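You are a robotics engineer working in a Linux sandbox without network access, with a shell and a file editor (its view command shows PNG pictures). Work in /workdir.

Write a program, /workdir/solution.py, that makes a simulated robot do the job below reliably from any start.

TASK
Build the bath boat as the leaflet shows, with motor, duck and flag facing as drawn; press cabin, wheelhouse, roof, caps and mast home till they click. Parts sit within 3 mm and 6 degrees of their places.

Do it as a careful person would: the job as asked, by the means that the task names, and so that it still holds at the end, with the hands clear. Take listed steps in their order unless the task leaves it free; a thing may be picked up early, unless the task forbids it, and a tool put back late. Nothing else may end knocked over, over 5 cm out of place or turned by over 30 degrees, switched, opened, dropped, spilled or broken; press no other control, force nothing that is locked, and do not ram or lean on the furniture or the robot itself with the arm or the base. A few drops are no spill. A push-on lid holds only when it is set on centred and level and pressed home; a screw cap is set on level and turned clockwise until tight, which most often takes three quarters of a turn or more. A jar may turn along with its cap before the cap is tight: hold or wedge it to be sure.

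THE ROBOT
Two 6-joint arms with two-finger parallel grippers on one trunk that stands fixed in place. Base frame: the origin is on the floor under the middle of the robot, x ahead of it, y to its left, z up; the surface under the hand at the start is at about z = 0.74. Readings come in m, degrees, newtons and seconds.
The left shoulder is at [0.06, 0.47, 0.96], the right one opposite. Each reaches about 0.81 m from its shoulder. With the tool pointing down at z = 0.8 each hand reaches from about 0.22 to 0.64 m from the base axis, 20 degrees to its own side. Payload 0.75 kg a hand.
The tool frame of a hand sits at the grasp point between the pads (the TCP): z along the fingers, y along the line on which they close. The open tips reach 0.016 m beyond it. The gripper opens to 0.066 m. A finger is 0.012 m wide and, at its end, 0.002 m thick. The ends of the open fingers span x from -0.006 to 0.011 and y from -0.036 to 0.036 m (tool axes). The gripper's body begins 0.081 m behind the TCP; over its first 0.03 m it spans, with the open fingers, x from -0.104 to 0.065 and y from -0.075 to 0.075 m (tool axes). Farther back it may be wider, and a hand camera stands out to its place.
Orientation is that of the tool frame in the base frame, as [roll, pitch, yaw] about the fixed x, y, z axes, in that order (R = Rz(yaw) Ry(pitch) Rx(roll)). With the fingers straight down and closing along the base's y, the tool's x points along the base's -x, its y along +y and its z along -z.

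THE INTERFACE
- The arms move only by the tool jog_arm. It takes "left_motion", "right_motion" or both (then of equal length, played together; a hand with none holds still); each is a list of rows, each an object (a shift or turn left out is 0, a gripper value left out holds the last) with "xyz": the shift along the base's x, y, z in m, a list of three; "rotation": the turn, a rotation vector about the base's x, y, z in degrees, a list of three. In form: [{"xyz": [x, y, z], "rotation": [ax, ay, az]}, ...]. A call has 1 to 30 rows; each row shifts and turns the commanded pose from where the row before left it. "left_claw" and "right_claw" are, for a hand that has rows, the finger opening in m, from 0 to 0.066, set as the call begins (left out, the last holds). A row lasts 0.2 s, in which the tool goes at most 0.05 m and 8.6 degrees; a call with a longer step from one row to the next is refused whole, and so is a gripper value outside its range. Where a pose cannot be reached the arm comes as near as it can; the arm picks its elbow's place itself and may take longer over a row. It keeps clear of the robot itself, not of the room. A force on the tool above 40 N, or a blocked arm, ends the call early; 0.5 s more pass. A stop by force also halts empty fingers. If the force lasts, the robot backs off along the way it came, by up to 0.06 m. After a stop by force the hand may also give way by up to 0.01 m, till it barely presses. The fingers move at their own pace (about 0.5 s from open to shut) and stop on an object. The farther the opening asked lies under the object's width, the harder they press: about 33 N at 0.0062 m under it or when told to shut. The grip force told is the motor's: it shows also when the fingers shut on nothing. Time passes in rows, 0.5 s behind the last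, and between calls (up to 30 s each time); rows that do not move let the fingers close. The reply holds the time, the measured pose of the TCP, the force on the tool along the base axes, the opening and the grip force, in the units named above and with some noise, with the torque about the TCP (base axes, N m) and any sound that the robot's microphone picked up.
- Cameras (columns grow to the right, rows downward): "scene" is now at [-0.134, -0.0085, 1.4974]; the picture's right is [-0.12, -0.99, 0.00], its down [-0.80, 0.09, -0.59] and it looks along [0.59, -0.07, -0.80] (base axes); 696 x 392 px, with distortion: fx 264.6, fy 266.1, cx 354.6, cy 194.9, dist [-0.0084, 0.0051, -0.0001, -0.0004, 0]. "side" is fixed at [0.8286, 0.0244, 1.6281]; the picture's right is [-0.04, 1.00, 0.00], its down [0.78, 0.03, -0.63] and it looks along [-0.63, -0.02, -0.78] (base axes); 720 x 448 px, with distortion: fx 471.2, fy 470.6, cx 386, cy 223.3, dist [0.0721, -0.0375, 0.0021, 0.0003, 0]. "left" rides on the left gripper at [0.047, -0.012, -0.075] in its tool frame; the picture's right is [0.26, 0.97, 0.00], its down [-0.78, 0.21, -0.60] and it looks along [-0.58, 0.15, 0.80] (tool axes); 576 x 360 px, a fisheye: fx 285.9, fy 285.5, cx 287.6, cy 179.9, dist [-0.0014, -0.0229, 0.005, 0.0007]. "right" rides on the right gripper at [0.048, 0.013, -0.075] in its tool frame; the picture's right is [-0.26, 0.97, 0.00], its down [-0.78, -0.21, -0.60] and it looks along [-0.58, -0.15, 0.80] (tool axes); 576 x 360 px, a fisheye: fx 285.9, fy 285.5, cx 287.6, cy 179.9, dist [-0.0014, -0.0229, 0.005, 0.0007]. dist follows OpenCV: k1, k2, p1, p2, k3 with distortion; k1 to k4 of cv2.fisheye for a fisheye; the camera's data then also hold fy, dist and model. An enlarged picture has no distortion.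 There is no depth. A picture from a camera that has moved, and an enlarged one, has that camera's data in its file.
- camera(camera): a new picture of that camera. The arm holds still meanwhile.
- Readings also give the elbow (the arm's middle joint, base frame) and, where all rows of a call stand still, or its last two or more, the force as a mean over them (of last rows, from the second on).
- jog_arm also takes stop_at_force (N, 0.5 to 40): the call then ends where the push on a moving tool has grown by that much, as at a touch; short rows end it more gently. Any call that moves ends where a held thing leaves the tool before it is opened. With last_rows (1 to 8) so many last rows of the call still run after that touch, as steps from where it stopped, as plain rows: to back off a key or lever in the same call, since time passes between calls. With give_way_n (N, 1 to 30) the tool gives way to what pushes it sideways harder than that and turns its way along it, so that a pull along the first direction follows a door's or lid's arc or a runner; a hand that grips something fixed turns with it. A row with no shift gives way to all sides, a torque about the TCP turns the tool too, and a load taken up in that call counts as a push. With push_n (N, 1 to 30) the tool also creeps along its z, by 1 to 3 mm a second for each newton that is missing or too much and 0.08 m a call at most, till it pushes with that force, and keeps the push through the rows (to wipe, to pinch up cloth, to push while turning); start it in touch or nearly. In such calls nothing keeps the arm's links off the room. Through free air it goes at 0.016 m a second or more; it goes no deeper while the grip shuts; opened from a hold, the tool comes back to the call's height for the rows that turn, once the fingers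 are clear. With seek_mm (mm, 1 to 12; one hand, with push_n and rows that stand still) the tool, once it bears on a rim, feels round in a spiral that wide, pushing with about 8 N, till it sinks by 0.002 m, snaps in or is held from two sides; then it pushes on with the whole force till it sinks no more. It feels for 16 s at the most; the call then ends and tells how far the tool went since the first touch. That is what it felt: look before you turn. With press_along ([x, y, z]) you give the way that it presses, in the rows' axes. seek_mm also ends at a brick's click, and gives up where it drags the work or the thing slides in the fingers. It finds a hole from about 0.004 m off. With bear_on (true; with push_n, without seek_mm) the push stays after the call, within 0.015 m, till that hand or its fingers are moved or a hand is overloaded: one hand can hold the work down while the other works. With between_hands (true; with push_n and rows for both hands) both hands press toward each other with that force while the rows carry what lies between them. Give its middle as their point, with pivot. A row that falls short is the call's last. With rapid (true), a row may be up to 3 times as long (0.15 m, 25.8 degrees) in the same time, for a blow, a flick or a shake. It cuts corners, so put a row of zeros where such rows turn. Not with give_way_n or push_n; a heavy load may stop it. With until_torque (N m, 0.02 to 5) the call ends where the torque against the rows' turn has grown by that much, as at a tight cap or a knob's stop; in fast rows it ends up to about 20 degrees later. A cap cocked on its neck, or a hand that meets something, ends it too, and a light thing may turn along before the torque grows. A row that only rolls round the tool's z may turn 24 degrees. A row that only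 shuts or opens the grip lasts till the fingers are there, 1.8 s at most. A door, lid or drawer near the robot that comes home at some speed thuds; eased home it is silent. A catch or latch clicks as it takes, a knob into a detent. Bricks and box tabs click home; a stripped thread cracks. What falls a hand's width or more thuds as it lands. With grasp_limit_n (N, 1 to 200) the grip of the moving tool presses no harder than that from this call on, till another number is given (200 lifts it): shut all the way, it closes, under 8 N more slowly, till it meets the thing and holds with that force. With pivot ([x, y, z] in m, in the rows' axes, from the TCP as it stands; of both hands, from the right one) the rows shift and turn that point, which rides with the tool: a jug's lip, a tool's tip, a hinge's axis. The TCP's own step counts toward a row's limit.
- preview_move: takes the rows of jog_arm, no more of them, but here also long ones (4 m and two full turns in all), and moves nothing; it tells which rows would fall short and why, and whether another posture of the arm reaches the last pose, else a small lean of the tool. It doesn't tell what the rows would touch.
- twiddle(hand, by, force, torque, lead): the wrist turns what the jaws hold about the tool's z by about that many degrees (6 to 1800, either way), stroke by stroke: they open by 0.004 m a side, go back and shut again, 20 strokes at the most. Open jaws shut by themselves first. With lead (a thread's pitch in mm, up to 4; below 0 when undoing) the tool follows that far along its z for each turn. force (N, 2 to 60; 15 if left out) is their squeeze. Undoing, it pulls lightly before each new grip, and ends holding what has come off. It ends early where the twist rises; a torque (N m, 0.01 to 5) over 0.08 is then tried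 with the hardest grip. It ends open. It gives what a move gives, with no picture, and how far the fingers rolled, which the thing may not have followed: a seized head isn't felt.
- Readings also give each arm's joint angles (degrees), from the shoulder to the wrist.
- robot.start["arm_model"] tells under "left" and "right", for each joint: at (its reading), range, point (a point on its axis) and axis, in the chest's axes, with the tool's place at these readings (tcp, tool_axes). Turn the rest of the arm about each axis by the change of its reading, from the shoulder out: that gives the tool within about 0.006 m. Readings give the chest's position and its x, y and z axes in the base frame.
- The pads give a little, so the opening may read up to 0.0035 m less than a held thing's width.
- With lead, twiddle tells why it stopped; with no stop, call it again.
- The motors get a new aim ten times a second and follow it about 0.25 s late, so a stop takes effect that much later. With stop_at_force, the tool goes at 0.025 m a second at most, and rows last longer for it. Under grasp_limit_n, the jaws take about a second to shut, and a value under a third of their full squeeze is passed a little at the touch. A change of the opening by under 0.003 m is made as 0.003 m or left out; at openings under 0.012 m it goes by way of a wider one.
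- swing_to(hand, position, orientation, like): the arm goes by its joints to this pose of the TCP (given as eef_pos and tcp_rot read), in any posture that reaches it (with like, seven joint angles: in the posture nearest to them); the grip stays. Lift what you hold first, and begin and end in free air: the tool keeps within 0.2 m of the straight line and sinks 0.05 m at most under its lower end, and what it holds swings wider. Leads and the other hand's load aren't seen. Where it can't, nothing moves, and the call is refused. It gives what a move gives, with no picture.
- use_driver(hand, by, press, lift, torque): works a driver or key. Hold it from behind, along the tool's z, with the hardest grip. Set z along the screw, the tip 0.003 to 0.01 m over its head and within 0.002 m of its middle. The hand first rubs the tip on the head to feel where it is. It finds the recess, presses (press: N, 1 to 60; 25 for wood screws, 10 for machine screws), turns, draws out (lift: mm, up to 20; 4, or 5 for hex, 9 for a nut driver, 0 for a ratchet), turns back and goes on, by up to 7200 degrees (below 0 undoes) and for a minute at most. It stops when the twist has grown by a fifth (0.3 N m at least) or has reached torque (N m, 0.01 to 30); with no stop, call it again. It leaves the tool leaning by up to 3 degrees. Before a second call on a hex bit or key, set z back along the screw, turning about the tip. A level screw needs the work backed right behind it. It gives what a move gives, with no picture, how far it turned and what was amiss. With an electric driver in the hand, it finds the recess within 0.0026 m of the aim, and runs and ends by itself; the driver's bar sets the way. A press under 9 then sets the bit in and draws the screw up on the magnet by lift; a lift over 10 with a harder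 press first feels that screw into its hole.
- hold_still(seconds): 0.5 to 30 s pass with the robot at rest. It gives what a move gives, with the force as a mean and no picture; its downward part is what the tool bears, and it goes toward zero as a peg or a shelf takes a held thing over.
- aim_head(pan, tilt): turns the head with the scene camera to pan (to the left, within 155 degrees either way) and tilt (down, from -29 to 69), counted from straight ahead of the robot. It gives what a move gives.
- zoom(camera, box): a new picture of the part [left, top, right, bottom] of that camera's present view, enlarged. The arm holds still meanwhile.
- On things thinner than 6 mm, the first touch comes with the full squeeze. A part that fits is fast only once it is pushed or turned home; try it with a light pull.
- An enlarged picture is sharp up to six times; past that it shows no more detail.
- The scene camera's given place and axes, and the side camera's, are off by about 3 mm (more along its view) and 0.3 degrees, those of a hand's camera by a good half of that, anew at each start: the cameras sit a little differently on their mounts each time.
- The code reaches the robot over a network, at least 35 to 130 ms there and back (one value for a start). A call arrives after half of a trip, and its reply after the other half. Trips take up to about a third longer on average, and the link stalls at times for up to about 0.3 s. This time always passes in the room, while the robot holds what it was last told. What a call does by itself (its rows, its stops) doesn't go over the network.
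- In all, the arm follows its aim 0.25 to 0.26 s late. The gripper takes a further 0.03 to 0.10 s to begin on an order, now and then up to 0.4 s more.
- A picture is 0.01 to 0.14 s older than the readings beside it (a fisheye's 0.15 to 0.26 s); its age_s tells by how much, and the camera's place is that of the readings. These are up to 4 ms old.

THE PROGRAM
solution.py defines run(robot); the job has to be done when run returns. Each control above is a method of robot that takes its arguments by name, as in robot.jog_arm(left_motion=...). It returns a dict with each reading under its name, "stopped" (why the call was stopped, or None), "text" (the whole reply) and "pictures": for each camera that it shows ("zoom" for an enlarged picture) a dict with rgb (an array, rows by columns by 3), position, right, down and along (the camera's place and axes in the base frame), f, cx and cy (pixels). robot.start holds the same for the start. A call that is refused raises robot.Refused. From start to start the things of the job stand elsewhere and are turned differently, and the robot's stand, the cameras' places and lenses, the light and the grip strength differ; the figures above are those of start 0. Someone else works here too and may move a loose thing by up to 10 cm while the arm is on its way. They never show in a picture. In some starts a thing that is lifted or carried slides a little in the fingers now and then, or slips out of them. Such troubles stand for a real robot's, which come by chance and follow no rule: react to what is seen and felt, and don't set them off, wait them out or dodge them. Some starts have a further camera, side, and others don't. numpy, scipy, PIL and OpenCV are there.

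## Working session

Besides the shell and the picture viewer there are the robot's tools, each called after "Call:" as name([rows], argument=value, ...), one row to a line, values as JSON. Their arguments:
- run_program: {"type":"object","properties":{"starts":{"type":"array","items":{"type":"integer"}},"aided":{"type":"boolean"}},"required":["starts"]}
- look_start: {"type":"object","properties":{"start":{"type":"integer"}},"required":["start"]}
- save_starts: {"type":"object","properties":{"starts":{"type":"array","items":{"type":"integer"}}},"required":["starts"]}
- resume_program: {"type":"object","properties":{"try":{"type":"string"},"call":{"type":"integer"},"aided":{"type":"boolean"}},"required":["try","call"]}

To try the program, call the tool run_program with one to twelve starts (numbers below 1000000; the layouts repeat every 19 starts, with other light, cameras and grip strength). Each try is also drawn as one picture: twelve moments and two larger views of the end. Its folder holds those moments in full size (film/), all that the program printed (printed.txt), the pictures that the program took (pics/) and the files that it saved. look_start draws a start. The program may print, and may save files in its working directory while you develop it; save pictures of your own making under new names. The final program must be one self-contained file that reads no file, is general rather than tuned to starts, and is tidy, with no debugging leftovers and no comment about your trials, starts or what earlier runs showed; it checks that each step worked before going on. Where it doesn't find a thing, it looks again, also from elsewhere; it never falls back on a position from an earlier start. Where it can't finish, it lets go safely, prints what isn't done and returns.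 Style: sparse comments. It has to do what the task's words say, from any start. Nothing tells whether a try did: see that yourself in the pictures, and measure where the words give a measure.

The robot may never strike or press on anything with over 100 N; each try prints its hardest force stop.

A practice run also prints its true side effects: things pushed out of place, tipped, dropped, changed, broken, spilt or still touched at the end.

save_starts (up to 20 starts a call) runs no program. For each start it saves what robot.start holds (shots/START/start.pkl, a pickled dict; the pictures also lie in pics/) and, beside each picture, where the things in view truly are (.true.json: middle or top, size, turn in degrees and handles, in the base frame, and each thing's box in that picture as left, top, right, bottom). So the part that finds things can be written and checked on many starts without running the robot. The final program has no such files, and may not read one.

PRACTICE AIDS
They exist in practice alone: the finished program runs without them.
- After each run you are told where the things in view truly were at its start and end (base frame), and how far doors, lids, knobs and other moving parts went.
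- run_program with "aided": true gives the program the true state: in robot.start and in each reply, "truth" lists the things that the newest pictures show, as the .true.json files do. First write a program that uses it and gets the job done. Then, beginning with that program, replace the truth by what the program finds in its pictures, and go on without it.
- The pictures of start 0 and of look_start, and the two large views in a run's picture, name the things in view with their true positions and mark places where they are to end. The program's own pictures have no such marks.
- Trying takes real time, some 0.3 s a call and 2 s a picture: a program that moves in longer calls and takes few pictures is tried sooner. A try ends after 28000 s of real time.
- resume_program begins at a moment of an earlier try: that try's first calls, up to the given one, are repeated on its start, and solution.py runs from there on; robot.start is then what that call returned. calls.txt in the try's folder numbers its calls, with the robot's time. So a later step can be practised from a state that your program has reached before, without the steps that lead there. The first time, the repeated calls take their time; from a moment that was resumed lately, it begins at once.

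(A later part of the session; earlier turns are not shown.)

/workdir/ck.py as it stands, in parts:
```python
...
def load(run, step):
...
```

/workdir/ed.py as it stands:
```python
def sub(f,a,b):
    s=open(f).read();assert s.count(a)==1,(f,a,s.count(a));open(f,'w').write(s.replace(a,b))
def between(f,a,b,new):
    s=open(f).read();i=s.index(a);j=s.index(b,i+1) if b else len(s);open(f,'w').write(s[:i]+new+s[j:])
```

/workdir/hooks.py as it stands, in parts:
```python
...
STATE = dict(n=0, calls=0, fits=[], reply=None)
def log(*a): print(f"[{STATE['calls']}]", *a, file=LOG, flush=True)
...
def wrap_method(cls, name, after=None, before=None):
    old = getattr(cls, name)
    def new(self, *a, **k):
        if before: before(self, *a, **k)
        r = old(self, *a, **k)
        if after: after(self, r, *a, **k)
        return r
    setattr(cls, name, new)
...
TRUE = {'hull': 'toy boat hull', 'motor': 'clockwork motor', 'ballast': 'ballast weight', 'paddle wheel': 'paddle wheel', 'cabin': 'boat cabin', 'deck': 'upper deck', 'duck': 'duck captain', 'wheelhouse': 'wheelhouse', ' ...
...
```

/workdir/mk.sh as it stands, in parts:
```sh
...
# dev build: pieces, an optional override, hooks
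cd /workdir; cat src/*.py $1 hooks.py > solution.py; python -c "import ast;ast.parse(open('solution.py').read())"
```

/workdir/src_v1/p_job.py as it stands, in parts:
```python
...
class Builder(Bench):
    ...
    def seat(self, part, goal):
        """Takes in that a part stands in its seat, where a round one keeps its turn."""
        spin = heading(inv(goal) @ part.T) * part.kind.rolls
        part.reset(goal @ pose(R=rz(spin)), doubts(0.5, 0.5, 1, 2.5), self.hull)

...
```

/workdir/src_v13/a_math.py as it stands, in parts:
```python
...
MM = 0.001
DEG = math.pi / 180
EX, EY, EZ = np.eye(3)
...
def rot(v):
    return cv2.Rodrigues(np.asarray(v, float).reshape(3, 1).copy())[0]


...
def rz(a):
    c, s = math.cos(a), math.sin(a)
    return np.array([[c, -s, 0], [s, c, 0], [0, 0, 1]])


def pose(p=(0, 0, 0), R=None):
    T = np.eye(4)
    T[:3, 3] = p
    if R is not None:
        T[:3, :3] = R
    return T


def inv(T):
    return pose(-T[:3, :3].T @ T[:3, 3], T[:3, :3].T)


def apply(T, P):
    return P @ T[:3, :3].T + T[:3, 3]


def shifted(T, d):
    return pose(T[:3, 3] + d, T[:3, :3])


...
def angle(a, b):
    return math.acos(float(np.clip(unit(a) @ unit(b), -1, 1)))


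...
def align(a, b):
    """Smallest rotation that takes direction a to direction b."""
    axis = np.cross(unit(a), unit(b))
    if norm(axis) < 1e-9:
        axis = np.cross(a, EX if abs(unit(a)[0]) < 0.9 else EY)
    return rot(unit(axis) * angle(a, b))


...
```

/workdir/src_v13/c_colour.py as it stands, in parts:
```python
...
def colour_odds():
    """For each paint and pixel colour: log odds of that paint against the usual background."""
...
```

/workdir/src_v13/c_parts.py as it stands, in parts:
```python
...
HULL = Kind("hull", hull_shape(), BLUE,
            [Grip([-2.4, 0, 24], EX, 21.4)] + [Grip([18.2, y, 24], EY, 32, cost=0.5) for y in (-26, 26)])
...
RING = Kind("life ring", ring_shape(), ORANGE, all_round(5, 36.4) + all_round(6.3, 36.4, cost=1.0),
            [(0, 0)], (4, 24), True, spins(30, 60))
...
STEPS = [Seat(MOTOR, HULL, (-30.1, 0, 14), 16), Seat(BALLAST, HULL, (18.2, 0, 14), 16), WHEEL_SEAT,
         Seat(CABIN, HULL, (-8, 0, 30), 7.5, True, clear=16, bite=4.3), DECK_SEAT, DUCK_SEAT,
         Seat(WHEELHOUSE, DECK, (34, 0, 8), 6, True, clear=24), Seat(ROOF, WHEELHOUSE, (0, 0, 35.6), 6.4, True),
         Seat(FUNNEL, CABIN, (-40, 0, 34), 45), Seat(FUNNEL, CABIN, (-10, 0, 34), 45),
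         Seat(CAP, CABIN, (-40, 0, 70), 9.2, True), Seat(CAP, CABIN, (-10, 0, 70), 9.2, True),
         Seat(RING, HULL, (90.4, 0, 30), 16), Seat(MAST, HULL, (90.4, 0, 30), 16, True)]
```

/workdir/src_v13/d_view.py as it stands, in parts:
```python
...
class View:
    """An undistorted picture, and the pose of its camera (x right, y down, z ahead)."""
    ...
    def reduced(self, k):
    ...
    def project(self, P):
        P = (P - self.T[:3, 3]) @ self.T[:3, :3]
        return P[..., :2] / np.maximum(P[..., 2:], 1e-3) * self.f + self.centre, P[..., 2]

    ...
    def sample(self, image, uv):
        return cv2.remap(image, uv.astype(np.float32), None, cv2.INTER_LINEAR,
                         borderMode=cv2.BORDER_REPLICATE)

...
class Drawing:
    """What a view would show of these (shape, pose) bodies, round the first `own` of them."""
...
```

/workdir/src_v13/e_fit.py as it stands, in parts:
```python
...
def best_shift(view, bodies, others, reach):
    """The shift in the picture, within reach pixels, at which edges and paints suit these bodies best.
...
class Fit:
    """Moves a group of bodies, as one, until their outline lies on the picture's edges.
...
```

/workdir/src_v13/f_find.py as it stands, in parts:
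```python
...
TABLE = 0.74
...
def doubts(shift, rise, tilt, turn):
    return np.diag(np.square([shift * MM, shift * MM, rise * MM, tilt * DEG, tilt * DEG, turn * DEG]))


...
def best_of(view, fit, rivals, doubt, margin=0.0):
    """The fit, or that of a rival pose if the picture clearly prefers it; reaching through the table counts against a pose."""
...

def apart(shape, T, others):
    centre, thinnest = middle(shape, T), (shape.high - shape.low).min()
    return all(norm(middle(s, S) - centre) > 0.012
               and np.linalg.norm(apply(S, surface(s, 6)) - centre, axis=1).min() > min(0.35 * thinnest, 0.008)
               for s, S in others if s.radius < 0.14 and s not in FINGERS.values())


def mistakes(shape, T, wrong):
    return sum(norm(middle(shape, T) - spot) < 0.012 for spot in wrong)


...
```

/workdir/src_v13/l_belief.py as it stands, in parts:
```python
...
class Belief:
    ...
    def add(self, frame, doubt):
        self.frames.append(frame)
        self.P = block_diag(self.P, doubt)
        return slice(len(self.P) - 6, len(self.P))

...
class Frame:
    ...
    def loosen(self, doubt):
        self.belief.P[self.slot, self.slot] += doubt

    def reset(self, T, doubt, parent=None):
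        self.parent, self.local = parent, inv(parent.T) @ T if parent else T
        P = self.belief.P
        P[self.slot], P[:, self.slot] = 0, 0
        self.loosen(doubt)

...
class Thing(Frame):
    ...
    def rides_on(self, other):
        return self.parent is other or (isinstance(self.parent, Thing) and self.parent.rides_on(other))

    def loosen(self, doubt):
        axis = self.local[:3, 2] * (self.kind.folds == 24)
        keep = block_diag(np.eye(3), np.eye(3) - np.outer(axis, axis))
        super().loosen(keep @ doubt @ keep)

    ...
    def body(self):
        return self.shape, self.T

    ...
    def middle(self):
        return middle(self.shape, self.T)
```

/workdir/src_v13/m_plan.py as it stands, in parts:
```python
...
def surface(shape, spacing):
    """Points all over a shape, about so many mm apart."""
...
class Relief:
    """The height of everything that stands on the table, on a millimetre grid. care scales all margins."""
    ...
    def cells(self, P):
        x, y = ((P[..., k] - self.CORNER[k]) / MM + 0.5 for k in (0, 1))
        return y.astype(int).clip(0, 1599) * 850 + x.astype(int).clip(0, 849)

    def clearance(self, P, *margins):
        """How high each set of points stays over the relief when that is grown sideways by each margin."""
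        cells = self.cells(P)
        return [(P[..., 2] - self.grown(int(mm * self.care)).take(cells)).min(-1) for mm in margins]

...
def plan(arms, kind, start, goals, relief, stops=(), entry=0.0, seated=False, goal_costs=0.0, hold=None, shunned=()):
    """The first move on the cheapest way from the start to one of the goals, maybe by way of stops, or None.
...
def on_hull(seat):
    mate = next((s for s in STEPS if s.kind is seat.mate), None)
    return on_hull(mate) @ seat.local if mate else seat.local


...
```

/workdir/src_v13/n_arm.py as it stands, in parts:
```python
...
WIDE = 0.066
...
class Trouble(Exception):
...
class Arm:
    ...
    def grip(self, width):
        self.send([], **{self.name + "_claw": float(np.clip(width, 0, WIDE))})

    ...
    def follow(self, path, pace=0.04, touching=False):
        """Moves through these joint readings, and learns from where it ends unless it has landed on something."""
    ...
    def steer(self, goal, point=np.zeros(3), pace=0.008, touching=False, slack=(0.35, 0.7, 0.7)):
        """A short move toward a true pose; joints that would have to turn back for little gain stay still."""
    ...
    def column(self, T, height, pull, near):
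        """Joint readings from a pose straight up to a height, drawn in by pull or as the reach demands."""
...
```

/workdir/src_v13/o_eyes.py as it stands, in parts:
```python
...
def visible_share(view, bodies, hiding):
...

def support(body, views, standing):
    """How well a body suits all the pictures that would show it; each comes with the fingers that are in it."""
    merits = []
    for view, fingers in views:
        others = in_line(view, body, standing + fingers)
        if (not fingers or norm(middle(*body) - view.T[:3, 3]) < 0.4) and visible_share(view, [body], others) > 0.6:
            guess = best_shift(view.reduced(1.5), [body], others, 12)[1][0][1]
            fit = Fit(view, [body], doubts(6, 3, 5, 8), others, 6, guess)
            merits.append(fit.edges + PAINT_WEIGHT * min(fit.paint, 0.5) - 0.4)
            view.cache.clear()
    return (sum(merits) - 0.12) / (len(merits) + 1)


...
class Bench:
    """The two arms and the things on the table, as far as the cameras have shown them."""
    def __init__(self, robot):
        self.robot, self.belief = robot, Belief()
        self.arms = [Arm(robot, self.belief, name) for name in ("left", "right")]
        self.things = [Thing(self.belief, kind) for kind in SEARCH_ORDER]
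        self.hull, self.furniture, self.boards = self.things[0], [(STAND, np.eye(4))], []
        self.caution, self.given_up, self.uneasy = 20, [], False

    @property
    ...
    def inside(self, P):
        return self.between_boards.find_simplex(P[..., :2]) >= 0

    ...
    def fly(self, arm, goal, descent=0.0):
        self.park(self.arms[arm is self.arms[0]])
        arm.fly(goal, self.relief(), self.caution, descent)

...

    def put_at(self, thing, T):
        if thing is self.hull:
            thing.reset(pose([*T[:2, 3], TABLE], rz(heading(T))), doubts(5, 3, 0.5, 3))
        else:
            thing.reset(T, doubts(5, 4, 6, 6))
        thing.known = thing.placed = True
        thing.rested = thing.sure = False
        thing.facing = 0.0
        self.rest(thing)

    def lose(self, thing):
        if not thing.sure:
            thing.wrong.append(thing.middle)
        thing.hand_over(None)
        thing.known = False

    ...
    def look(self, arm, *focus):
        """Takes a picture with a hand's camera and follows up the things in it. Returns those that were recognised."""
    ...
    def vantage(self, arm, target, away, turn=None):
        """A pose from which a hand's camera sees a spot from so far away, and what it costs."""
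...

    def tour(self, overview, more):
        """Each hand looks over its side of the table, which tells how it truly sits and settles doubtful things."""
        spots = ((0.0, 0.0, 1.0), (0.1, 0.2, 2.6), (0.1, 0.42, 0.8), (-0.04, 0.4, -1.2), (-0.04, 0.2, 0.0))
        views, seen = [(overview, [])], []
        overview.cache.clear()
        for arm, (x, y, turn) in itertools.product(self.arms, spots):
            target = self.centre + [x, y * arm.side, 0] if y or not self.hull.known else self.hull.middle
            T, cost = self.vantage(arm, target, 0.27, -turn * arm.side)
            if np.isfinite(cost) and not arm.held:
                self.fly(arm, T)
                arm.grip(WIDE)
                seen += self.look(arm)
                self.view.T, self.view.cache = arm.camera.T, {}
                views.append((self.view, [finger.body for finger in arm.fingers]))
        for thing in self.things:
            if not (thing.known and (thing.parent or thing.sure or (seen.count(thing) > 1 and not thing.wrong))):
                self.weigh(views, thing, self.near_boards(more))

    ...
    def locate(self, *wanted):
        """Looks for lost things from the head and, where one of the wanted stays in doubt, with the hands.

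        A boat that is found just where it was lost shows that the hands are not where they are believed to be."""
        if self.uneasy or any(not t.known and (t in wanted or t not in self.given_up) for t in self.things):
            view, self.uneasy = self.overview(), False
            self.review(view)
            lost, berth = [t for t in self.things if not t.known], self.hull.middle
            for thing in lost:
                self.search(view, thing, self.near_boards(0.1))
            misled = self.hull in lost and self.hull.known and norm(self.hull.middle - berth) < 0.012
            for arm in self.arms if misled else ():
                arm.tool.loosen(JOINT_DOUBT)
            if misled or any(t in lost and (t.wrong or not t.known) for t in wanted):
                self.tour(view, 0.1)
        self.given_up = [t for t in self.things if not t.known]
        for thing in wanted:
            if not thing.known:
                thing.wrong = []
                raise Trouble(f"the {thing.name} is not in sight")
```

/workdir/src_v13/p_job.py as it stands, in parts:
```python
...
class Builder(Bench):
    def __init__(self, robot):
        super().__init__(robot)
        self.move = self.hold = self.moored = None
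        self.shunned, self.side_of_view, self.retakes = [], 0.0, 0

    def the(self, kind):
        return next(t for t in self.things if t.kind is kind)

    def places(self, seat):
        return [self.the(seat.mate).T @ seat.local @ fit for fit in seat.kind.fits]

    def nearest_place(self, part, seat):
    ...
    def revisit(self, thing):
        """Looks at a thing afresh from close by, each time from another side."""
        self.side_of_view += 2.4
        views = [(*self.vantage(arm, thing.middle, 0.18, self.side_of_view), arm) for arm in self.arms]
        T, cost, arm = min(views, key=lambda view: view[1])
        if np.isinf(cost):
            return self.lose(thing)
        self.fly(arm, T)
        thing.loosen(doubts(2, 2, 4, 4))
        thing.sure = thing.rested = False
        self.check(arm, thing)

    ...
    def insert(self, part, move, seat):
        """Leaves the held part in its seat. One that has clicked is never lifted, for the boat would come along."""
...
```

```bash
cd /workdir; grep -n "PAINT_WEIGHT =" src/*.py; sed -n 20,80p src/l_belief.py; cat > /tmp/e2.py <<'E'
import sys; sys.path.insert(0,'/workdir')
from ed import *
sub('src/f_find.py','''def apart(shape, T, others):''','''def odd_spot(views, kind, boat, relief):
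    """The spot just over the boat where the pictures show most of a kind's paint in place of the boat's own."""
    P = apply(boat[0][1], np.dstack(np.meshgrid(np.arange(-136, 137, 4), np.arange(-36, 37, 4), [0])).reshape(-1, 3) * MM)
    P[:, 2] = relief.maps[0].take(relief.cells(P)) + (kind.shape.high - kind.shape.low).min() / 2
    interest = 0
    for view, fingers in views:
        small = view.reduced(4)
        spots, paints = Drawing(small, boat + fingers, len(boat), 150).inside(30000)
        bins, odd = small.bins()[spots[:, 1], spots[:, 0]], np.zeros(small.size[::-1], np.float32)
        odd[spots[:, 1], spots[:, 0]] = (colour_odds()[kind.paint, bins] - colour_odds()[paints, bins].clip(0)).clip(0)
        uv, z = small.project(P)
        odd = cv2.GaussianBlur(odd, (0, 0), 0.4 * kind.shape.radius * small.f / z.mean())
        interest += small.sample(odd, uv[None])[0]
    return P[np.argmax(interest)]


def fallen_poses(kind, place, relief):
    """Chance ways in which a kind may have come to lie on other things round a place."""
    shape, chance = kind.shape, np.random.default_rng()
    for down in kind.rests * 200:
        R = rot(chance.normal(0, 18 * DEG, 3)) @ rz(chance.uniform(0, 2 * math.pi)) @ align(down, -EZ)
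        T = pose(place + chance.normal(0, 0.3 * shape.radius, 3) - R @ shape.middle, R)
        yield shifted(T, -relief.clearance(apply(T, surface(shape, 3)), 0)[0] * EZ)


def fit_among(view, kind, poses, others):
    """The best fit of a kind near any of these poses."""
    shape, doubt = kind.shape, doubts(6, 4, 15, 15)
    radius = shape.radius * view.f / view.project(middle(shape, poses[0]))[1]
    small = view.reduced(radius / (32 if shape.radius > 0.04 else 20))
    guesses = sorted((best_shift(small, [(shape, T)], others, 10) for T in poses), key=lambda g: -g[0])
    fit = max((Fit(view, bodies, doubt, others, 3 * view.f / small.f + 3) for _, bodies in guesses[:12]), key=lambda f: f.score)
    return best_of(view, fit, [fit.T @ turn for turn in (np.eye(4), *kind.twins)], doubt)


def apart(shape, T, others):''')
sub('src/p_job.py','''        self.shunned, self.side_of_view, self.retakes = [], 0.0, 0

    def the(self, kind):
        return next(t for t in self.things if t.kind is kind)

    def places(self, seat):
        return [self.the(seat.mate).T @ seat.local @ fit for fit in seat.kind.fits]
''','''        self.shunned, self.retakes = [], 0
''')
sub('src/o_eyes.py','''        self.caution, self.given_up, self.uneasy = 20, [], False
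''','''        self.caution, self.given_up, self.uneasy, self.side_of_view = 20, [], False, 0.0

    def the(self, kind):
        return next(t for t in self.things if t.kind is kind)

    def places(self, seat):
        return [self.the(seat.mate).T @ seat.local @ fit for fit in seat.kind.fits]
''')
between('src/p_job.py','''        self.side_of_view += 2.4''','''        thing.loosen(doubts(2, 2, 4, 4))''','''        arm = self.come_round(thing.middle, 0.18)
        if not arm:
            return self.lose(thing)
''')
sub('src/p_job.py','''"""Looks at a thing afresh from close by, each time from another side."""''','''"""Looks at a thing afresh from close by."""''')
sub('src/o_eyes.py','''    def tour(self, overview, more):''','''    def come_round(self, target, away):
        """Brings a hand's camera to see a spot, each time from another side. Returns that arm, if either can."""
        self.side_of_view += 2.4
        choices = [(*self.vantage(arm, target, away, self.side_of_view), arm) for arm in self.arms]
        T, cost, arm = min(choices, key=lambda choice: choice[1])
        if np.isinf(cost):
            return None
        self.fly(arm, T)
        return arm

    def last_view(self, arm):
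        self.view.T, self.view.cache = arm.camera.T, {}
        return self.view, [finger.body for finger in arm.fingers]

    def search_boat(self, thing):
        """Looks from three sides for a part that may have fallen on the boat, or into its seat."""
        views, kind = [], thing.kind
        for _ in range(3):
            arm = self.hull.known and self.come_round(self.hull.middle + 0.03 * EZ, 0.25)
            if arm:
                arm.grip(WIDE)
                self.look(arm)
                views.append(self.last_view(arm))
        if not (views and self.hull.known):
            return
        boat = [t.body for t in self.things if t is self.hull or t.rides_on(self.hull)]
        relief, seats = Relief(boat), [seat for seat in STEPS if seat.kind is kind]
        seated = [shifted(T, up * seat.entry * EZ) for seat in seats for T in self.places(seat) for up in (0, 0.5, 1)]
        fallen = list(fallen_poses(kind, odd_spot(views, kind, boat, relief), relief))
        poses = [fit_among(view, kind, poses, boat + fingers).T for view, fingers in views for poses in (seated, fallen)]
        poses = [T for T in poses if apart(kind.shape, T, [body for body in boat if body[0] is kind.shape])]
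        supports = [support((kind.shape, T), views, boat, 0.25) - 0.08 * mistakes(kind.shape, T, thing.wrong) for T in poses]
        if poses and max(supports) > -0.03:
            self.put_at(thing, poses[np.argmax(supports)], self.the(seats[0].mate))

    def tour(self, overview, more):''')
sub('src/o_eyes.py','''                self.view.T, self.view.cache = arm.camera.T, {}
                views.append((self.view, [finger.body for finger in arm.fingers]))
        for thing in self.things:''','''                views.append(self.last_view(arm))
        for thing in self.things:''')
sub('src/o_eyes.py','''def support(body, views, standing):
    """How well a body suits all the pictures that would show it; each comes with the fingers that are in it."""''','''def support(body, views, standing, share=0.6):
    """How well a body suits the pictures that would show such a share of it; each comes with the fingers in it."""''')
sub('src/o_eyes.py','''visible_share(view, [body], others) > 0.6:
            guess''','''visible_share(view, [body], others) > share:
            guess''')
sub('src/o_eyes.py','''    def put_at(self, thing, T):''','''    def put_at(self, thing, T, bearer=None):''')
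sub('src/o_eyes.py','''            thing.reset(T, doubts(5, 4, 6, 6))''','''            thing.reset(T, doubts(5, 4, 6, 6), bearer)''')
sub('src/o_eyes.py','''            if misled or any(t in lost and (t.wrong or not t.known) for t in wanted):''','''            for thing in wanted:
                if not thing.known:
                    self.search_boat(thing)
            if misled or any(t in lost and not t.parent and (t.wrong or not t.known) for t in wanted):''')
E
python3 /tmp/e2.py
cat > exp/drops.py <<'E'
import random as _random
def _hooks():
    rng = _random.Random(); plan = {}
    def chosen(s):
        if not plan:
            plan['steps'] = set(rng.sample(range(14), DROPS)); plan['done'] = set(); log('DROP plan', sorted(plan['steps']))
        return STATE['step'] in plan['steps'] - plan['done']
    old_watch = Builder.watch
    def watch(s, placing):
        old_watch(s, placing)
        if placing.seat and placing.move.final and placing.height > placing.entry + 0.003 and chosen(s) and (rng.random() < 0.45 or placing.height < placing.entry + 0.011):
            plan['done'].add(STATE['step']); arm = placing.arm
            aside = np.array([rng.gauss(0, 0.004), rng.gauss(0, 0.004), 0]) * (placing.height > placing.clear + 0.002)
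            arm.steer(shifted(arm.tool.T, aside))
            log('FORCED DROP', placing.part.name, np.round(placing.offset / MM, 1).tolist())
            arm.grip(placing.move.opening)
            arm.follow(arm.column(arm.tool.T, arm.tool.T[2, 3] + 0.05, 0, arm.tool.q), 0.015)
            arm.stopped = 'forced'
            raise Trouble('forced drop')
    Builder.watch = watch
    old_last = Bench.last_view
    def last_view(s, arm):
        r = old_last(s, arm); STATE.setdefault('views', []).append((r, STATE['reply'].get('truth'))); return r
    Bench.last_view = last_view
    def before(s, thing): STATE['views'] = []; STATE['t1'] = time.process_time(); log('SEARCH BOAT', thing.name)
    def after(s, r, thing):
        tr = [u for v, t in STATE['views'] for u in t or [] if u['name'] == TRUE[thing.name]][-2:]
        log('  boat search', thing.name, thing.known, np.round(thing.middle, 3).tolist(), f"tilt {angle(thing.T[:3, 2], EZ) / DEG:.0f} cpu {time.process_time() - STATE['t1']:.0f}",
            'true', [(np.round(u['centre'], 3).tolist(), u['tilt']) for u in tr])
        pickle.dump(dict(name=thing.name, known=thing.known, T=thing.T, truth=[t for v, t in STATE['views']],
            boat=[(t.name, t.T) for t in s.things if t is not thing and (t is s.hull or t.rides_on(s.hull))],
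            views=[dict(png=cv2.imencode('.png', v.rgb)[1], f=v.f, centre=v.centre, T=v.T, fingers=[T for _, T in fingers]) for (v, fingers), t in STATE['views']]),
            open(f"boat{STATE['calls']:04d}.pkl", 'wb'))
    wrap_method(Bench, 'search_boat', after, before)
MORE_HOOKS = [_hooks]; DROPS = 5
E
./mk.sh exp/drops.py; cat > t_boat0.py <<'E'
from dev import *
import json
# smoke test on the pictures of start 134, cameras set right by fitting the boat
hull=pose([0.325,-0.022,TABLE],rz(-90*DEG)); hull=shifted(hull,-(middle(HULL.shape,hull)-hull[:3,3])*[1,1,0])
boat=[(HULL.shape,hull)]+[(s.kind.shape,hull@on_hull(s)) for s in STEPS[:12]]
views=[]
for n in (856,877,938):
    p=json.load(open(f'runs/050_start134/pics/{n}_zoom.json')); p['rgb']=np.array(Image.open(f'runs/050_start134/pics/{n}_zoom.png').convert('RGB'))
    v=View(p)
    for _ in range(2):
        g=best_shift(v.reduced(4),boat,[],18)[1][0][1]
        f=Fit(v,boat,doubts(20,20,5,5),[],20,g); v.T=hull@inv(f.T)@v.T
    print(n,f.edges); views.append((v,[]))
t=time.time(); relief=Relief(boat); spot=odd_spot(views,RING,boat,relief); print(spot*1000,time.time()-t)
fallen=list(fallen_poses(RING,spot,relief)); ims=[]
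for v,_ in views:
    f=fit_among(v,RING,fallen,boat); print(middle(RING.shape,f.T)*1000,angle(f.T[:3,2],EZ)/DEG,f.edges,f.paint,support((RING.shape,f.T),views,boat,0.25),time.time()-t)
E
OMP_NUM_THREADS=1 OPENBLAS_NUM_THREADS=1 python3 t_boat0.py
```

```text
src/c_colour.py:15:PAINT_WEIGHT = 0.15

    def add(self, frame, doubt):
        self.frames.append(frame)
        self.P = block_diag(self.P, doubt)
        return slice(len(self.P) - 6, len(self.P))

    def shift(self, x):
        for frame in self.frames:
            frame.correct(x[frame.slot])

    def observe(self, H, residual, spread):
        gain = self.P @ H.T @ np.linalg.inv(H @ self.P @ H.T + np.diag(np.square(spread)))
        self.shift(gain @ residual)
        self.narrow(gain @ H @ self.P)

    def absorb(self, H, doubt, fit, final=True):
        gain = self.P @ H.T @ np.linalg.inv(doubt)
        self.shift(gain @ fit.change)
        if final:
            self.narrow(gain @ (doubt - np.linalg.inv(fit.information + np.linalg.inv(doubt))) @ gain.T)

    def narrow(self, gained):
        self.P -= (gained + gained.T) / 2


class Frame:
    """A pose within its parent, whose error is a shift of its pivot and a turn about that, in the parent's axes."""

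    def __init__(self, belief, local, doubt, parent=None, pivot=(0, 0, 0)):
        self.belief, self.local, self.parent, self.pivot = belief, local, parent, np.array(pivot, float)
        self.slot = belief.add(self, doubt)

    @property
    def T(self):
        return self.parent.T @ self.local if self.parent else self.local

    def own_jacobian(self):
        R = self.parent.T[:3, :3] if self.parent else np.eye(3)
        return lever(-apply(self.T, self.pivot)) @ block_diag(R, R)

    def jacobian(self):
        J = self.parent.jacobian() if self.parent else np.zeros((6, len(self.belief.P)))
        J[:, self.slot] = self.own_jacobian()
        return J

    def correct(self, error):
        p = apply(self.local, self.pivot)
        self.local = pose(p + error[:3], rot(error[3:])) @ pose(-p) @ self.local

    def relative_to(self, other):
        return lever(apply(self.T, self.pivot)) @ (self.jacobian() - (other.jacobian() if other else 0))

    def loosen(self, doubt):
        self.belief.P[self.slot, self.slot] += doubt

    def reset(self, T, doubt, parent=None):
        self.parent, self.local = parent, inv(parent.T) @ T if parent else T
        P = self.belief.P
        P[self.slot], P[:, self.slot] = 0, 0
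        self.loosen(doubt)

856 0.4190939421331772
877 0.4188264350552272
938 0.4287188834466519
[ 329.   -113.4   791.37] 0.016068458557128906
[327.56 -99.12 789.15] 30.64832652337912 0.5582209614027196 1.4379322528839111 0.17017330050294785 0.8582735061645508
[ 329.48 -102.25  783.39] 37.47147659710734 0.6225976196960706 1.4534568786621094 0.16731538452372913 1.6693413257598877
[ 329.11 -102.3   784.09] 37.75743319346695 0.6232501312469638 1.4331361055374146 0.1725068265362256 2.4779696464538574
```

```bash
cd /workdir; ls; cat exp/drops.py; cat mk.sh; diff -r src src_v13
```

```text
a.txt
an1.py
an2.py
an3.py
an4.py
an5.py
arm1.pkl
arm1.py
armfit.py
b.txt
bias.py
cab.py
calib0.py
calib1.py
chk.py
ck.py
col0.py
col1.py
creep.py
creep2.py
creep3.py
crops.py
ctl.py
ctl2.py
ctl3.py
ctl4.py
ctl5.py
ctl6.py
ctl7.py
d30.txt
d34.txt
deckyaw.py
det1.py
dev.py
ds.py
duck.py
duck2.py
duck3.py
duck4.py
e032.txt
e034.txt
e036.txt
e039.txt
e040.txt
e041.txt
e042.txt
e050.txt
ed.py
eng.py
exp
fingfit.py
fitall.py
fmask.py
fr.py
fr2.py
hooks.py
hooks_names.py
hull0.pkl
hullmove.py
inhand.py
jolt.py
jumps.py
kin0.py
land.py
lg.sh
lk.py
log.txt
mast1.py
mast2.py
mast3.py
mast3_0.pkl
mast3_1.pkl
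mc.log
mc.pkl
mc.py
mc2.py
mc2_1.log
mc2_1.pkl
mc2_2.log
mc2_2.pkl
mc3.py
mc3_1.log
mc3_1.pkl
mc3_2.log
mc3_2.pkl
mem.py
mk.sh
mont.py
moved.py
ov.py
par.json
parfit.py
parts0.pkl
pics
pk.py
pl.py
plan1.py
plot.py
q1.py
refine.py
rev.py
runs
sa.log
sa.pkl
sagr.py
sb.log
sb.pkl
sc.py
sc2.py
seats.py
shots
showtrue.py
sm.py
snd.py
sol_020.py
sol_029.py
sol_030.py
sol_032.py
sol_036.py
sol_039.py
sol_042.py
sol_050.py
solution.py
src
src_v1
src_v10
src_v11
src_v12
src_v13
src_v2
src_v3
src_v4
src_v5
src_v6
src_v7
src_v8
src_v9
start0
sw.py
sw2.py
sw3.py
sw4.py
sw5.py
t.png
t.py
t2.png
t_boat0.py
tidy.py
tri.py
trk.py
trk2.py
truthlib.py
tt.py
tw.py
twins.py
wh.py
wheel2.py
wheel3.py
wheelstat.py
why2.py
why3.py
why4.py
import random as _random
def _hooks():
    rng = _random.Random(); plan = {}
    def chosen(s):
        if not plan:
            plan['steps'] = set(rng.sample(range(14), DROPS)); plan['done'] = set(); log('DROP plan', sorted(plan['steps']))
        return STATE['step'] in plan['steps'] - plan['done']
    old_watch = Builder.watch
    def watch(s, placing):
        old_watch(s, placing)
        if placing.seat and placing.move.final and placing.height > placing.entry + 0.003 and chosen(s) and (rng.random() < 0.45 or placing.height < placing.entry + 0.011):
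            plan['done'].add(STATE['step']); arm = placing.arm
            aside = np.array([rng.gauss(0, 0.004), rng.gauss(0, 0.004), 0]) * (placing.height > placing.clear + 0.002)
            arm.steer(shifted(arm.tool.T, aside))
            log('FORCED DROP', placing.part.name, np.round(placing.offset / MM, 1).tolist())
            arm.grip(placing.move.opening)
            arm.follow(arm.column(arm.tool.T, arm.tool.T[2, 3] + 0.05, 0, arm.tool.q), 0.015)
            arm.stopped = 'forced'
            raise Trouble('forced drop')
    Builder.watch = watch
    old_last = Bench.last_view
    def last_view(s, arm):
        r = old_last(s, arm); STATE.setdefault('views', []).append((r, STATE['reply'].get('truth'))); return r
    Bench.last_view = last_view
    def before(s, thing): STATE['views'] = []; STATE['t1'] = time.process_time(); log('SEARCH BOAT', thing.name)
    def after(s, r, thing):
        tr = [u for v, t in STATE['views'] for u in t or [] if u['name'] == TRUE[thing.name]][-2:]
        log('  boat search', thing.name, thing.known, np.round(thing.middle, 3).tolist(), f"tilt {angle(thing.T[:3, 2], EZ) / DEG:.0f} cpu {time.process_time() - STATE['t1']:.0f}",
            'true', [(np.round(u['centre'], 3).tolist(), u['tilt']) for u in tr])
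        pickle.dump(dict(name=thing.name, known=thing.known, T=thing.T, truth=[t for v, t in STATE['views']],
            boat=[(t.name, t.T) for t in s.things if t is not thing and (t is s.hull or t.rides_on(s.hull))],
            views=[dict(png=cv2.imencode('.png', v.rgb)[1], f=v.f, centre=v.centre, T=v.T, fingers=[T for _, T in fingers]) for (v, fingers), t in STATE['views']]),
            open(f"boat{STATE['calls']:04d}.pkl", 'wb'))
    wrap_method(Bench, 'search_boat', after, before)
MORE_HOOKS = [_hooks]; DROPS = 5
#!/bin/bash
# dev build: pieces, an optional override, hooks
cd /workdir; cat src/*.py $1 hooks.py > solution.py; python -c "import ast;ast.parse(open('solution.py').read())"
diff -r src/f_find.py src_v13/f_find.py
117,151d116
< def odd_spot(views, kind, boat, relief):
<     """The spot just over the boat where the pictures show most of a kind's paint in place of the boat's own."""
<     P = apply(boat[0][1], np.dstack(np.meshgrid(np.arange(-136, 137, 4), np.arange(-36, 37, 4), [0])).reshape(-1, 3) * MM)
<     P[:, 2] = relief.maps[0].take(relief.cells(P)) + (kind.shape.high - kind.shape.low).min() / 2
<     interest = 0
<     for view, fingers in views:
<         small = view.reduced(4)
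<         spots, paints = Drawing(small, boat + fingers, len(boat), 150).inside(30000)
<         bins, odd = small.bins()[spots[:, 1], spots[:, 0]], np.zeros(small.size[::-1], np.float32)
<         odd[spots[:, 1], spots[:, 0]] = (colour_odds()[kind.paint, bins] - colour_odds()[paints, bins].clip(0)).clip(0)
<         uv, z = small.project(P)
<         odd = cv2.GaussianBlur(odd, (0, 0), 0.4 * kind.shape.radius * small.f / z.mean())
<         interest += small.sample(odd, uv[None])[0]
<     return P[np.argmax(interest)]
< 
< 
< def fallen_poses(kind, place, relief):
<     """Chance ways in which a kind may have come to lie on other things round a place."""
<     shape, chance = kind.shape, np.random.default_rng()
<     for down in kind.rests * 200:
<         R = rot(chance.normal(0, 18 * DEG, 3)) @ rz(chance.uniform(0, 2 * math.pi)) @ align(down, -EZ)
<         T = pose(place + chance.normal(0, 0.3 * shape.radius, 3) - R @ shape.middle, R)
<         yield shifted(T, -relief.clearance(apply(T, surface(shape, 3)), 0)[0] * EZ)
< 
< 
< def fit_among(view, kind, poses, others):
<     """The best fit of a kind near any of these poses."""
<     shape, doubt = kind.shape, doubts(6, 4, 15, 15)
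<     radius = shape.radius * view.f / view.project(middle(shape, poses[0]))[1]
<     small = view.reduced(radius / (32 if shape.radius > 0.04 else 20))
<     guesses = sorted((best_shift(small, [(shape, T)], others, 10) for T in poses), key=lambda g: -g[0])
<     fit = max((Fit(view, bodies, doubt, others, 3 * view.f / small.f + 3) for _, bodies in guesses[:12]), key=lambda f: f.score)
<     return best_of(view, fit, [fit.T @ turn for turn in (np.eye(4), *kind.twins)], doubt)
< 
< 
diff -r src/o_eyes.py src_v13/o_eyes.py
37,38c37,38
< def support(body, views, standing, share=0.6):
<     """How well a body suits the pictures that would show such a share of it; each comes with the fingers in it."""
---
> def support(body, views, standing):
>     """How well a body suits all the pictures that would show it; each comes with the fingers that are in it."""
42c42
<         if (not fingers or norm(middle(*body) - view.T[:3, 3]) < 0.4) and visible_share(view, [body], others) > share:
---
>         if (not fingers or norm(middle(*body) - view.T[:3, 3]) < 0.4) and visible_share(view, [body], others) > 0.6:
66,72c66
<         self.caution, self.given_up, self.uneasy, self.side_of_view = 20, [], False, 0.0
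< 
<     def the(self, kind):
<         return next(t for t in self.things if t.kind is kind)
< 
<     def places(self, seat):
<         return [self.the(seat.mate).T @ seat.local @ fit for fit in seat.kind.fits]
---
>         self.caution, self.given_up, self.uneasy = 20, [], False
171c165
<     def put_at(self, thing, T, bearer=None):
---
>     def put_at(self, thing, T):
175c169
<             thing.reset(T, doubts(5, 4, 6, 6), bearer)
---
>             thing.reset(T, doubts(5, 4, 6, 6))
378,412d371
<     def come_round(self, target, away):
<         """Brings a hand's camera to see a spot, each time from another side. Returns that arm, if either can."""
<         self.side_of_view += 2.4
<         choices = [(*self.vantage(arm, target, away, self.side_of_view), arm) for arm in self.arms]
<         T, cost, arm = min(choices, key=lambda choice: choice[1])
<         if np.isinf(cost):
<             return None
<         self.fly(arm, T)
<         return arm
< 
<     def last_view(self, arm):
<         self.view.T, self.view.cache = arm.camera.T, {}
<         return self.view, [finger.body for finger in arm.fingers]
< 
<     def search_boat(self, thing):
<         """Looks from three sides for a part that may have fallen on the boat, or into its seat."""
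<         views, kind = [], thing.kind
<         for _ in range(3):
<             arm = self.hull.known and self.come_round(self.hull.middle + 0.03 * EZ, 0.25)
<             if arm:
<                 arm.grip(WIDE)
<                 self.look(arm)
<                 views.append(self.last_view(arm))
<         if not (views and self.hull.known):
<             return
<         boat = [t.body for t in self.things if t is self.hull or t.rides_on(self.hull)]
<         relief, seats = Relief(boat), [seat for seat in STEPS if seat.kind is kind]
<         seated = [shifted(T, up * seat.entry * EZ) for seat in seats for T in self.places(seat) for up in (0, 0.5, 1)]
<         fallen = list(fallen_poses(kind, odd_spot(views, kind, boat, relief), relief))
<         poses = [fit_among(view, kind, poses, boat + fingers).T for view, fingers in views for poses in (seated, fallen)]
<         poses = [T for T in poses if apart(kind.shape, T, [body for body in boat if body[0] is kind.shape])]
<         supports = [support((kind.shape, T), views, boat, 0.25) - 0.08 * mistakes(kind.shape, T, thing.wrong) for T in poses]
<         if poses and max(supports) > -0.03:
<             self.put_at(thing, poses[np.argmax(supports)], self.the(seats[0].mate))
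< 
425c384,385
<                 views.append(self.last_view(arm))
---
>                 self.view.T, self.view.cache = arm.camera.T, {}
>                 views.append((self.view, [finger.body for finger in arm.fingers]))
454,457c414
<             for thing in wanted:
<                 if not thing.known:
<                     self.search_boat(thing)
<             if misled or any(t in lost and not t.parent and (t.wrong or not t.known) for t in wanted):
---
>             if misled or any(t in lost and (t.wrong or not t.known) for t in wanted):
diff -r src/p_job.py src_v13/p_job.py
51c51,57
<         self.shunned, self.retakes = [], 0
---
>         self.shunned, self.side_of_view, self.retakes = [], 0.0, 0
> 
>     def the(self, kind):
>         return next(t for t in self.things if t.kind is kind)
> 
>     def places(self, seat):
>         return [self.the(seat.mate).T @ seat.local @ fit for fit in seat.kind.fits]
122,124c128,132
<         """Looks at a thing afresh from close by."""
<         arm = self.come_round(thing.middle, 0.18)
<         if not arm:
---
>         """Looks at a thing afresh from close by, each time from another side."""
>         self.side_of_view += 2.4
>         views = [(*self.vantage(arm, thing.middle, 0.18, self.side_of_view), arm) for arm in self.arms]
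>         T, cost, arm = min(views, key=lambda view: view[1])
>         if np.isinf(cost):
125a134
>         self.fly(arm, T)
```

```bash
cd /workdir; cp solution.py exp/dev_drops_build.txt; cp sol_050.py solution.py; cmp sol_050.py solution.py && echo restored; grep -rIl -E "10:51|You have until" --include=*.txt . 2>/dev/null | head; ls runs | tail -14; ls runs/050_start134
```

```text
restored
048_start128
049_start123
050_start126
050_start127
050_start129
050_start130
050_start131
050_start132
050_start133
050_start134
050_start135
050_start136
050_start137
050_start138
calls.txt
film
film.png
pics
printed.txt
solution.py
```

Call:
save_starts(starts=[134])

```text
shots/134: start.pkl, pics/000_scene.true.json, pics/000_right.true.json, pics/000_left.true.json, pics/000_side.true.json
```

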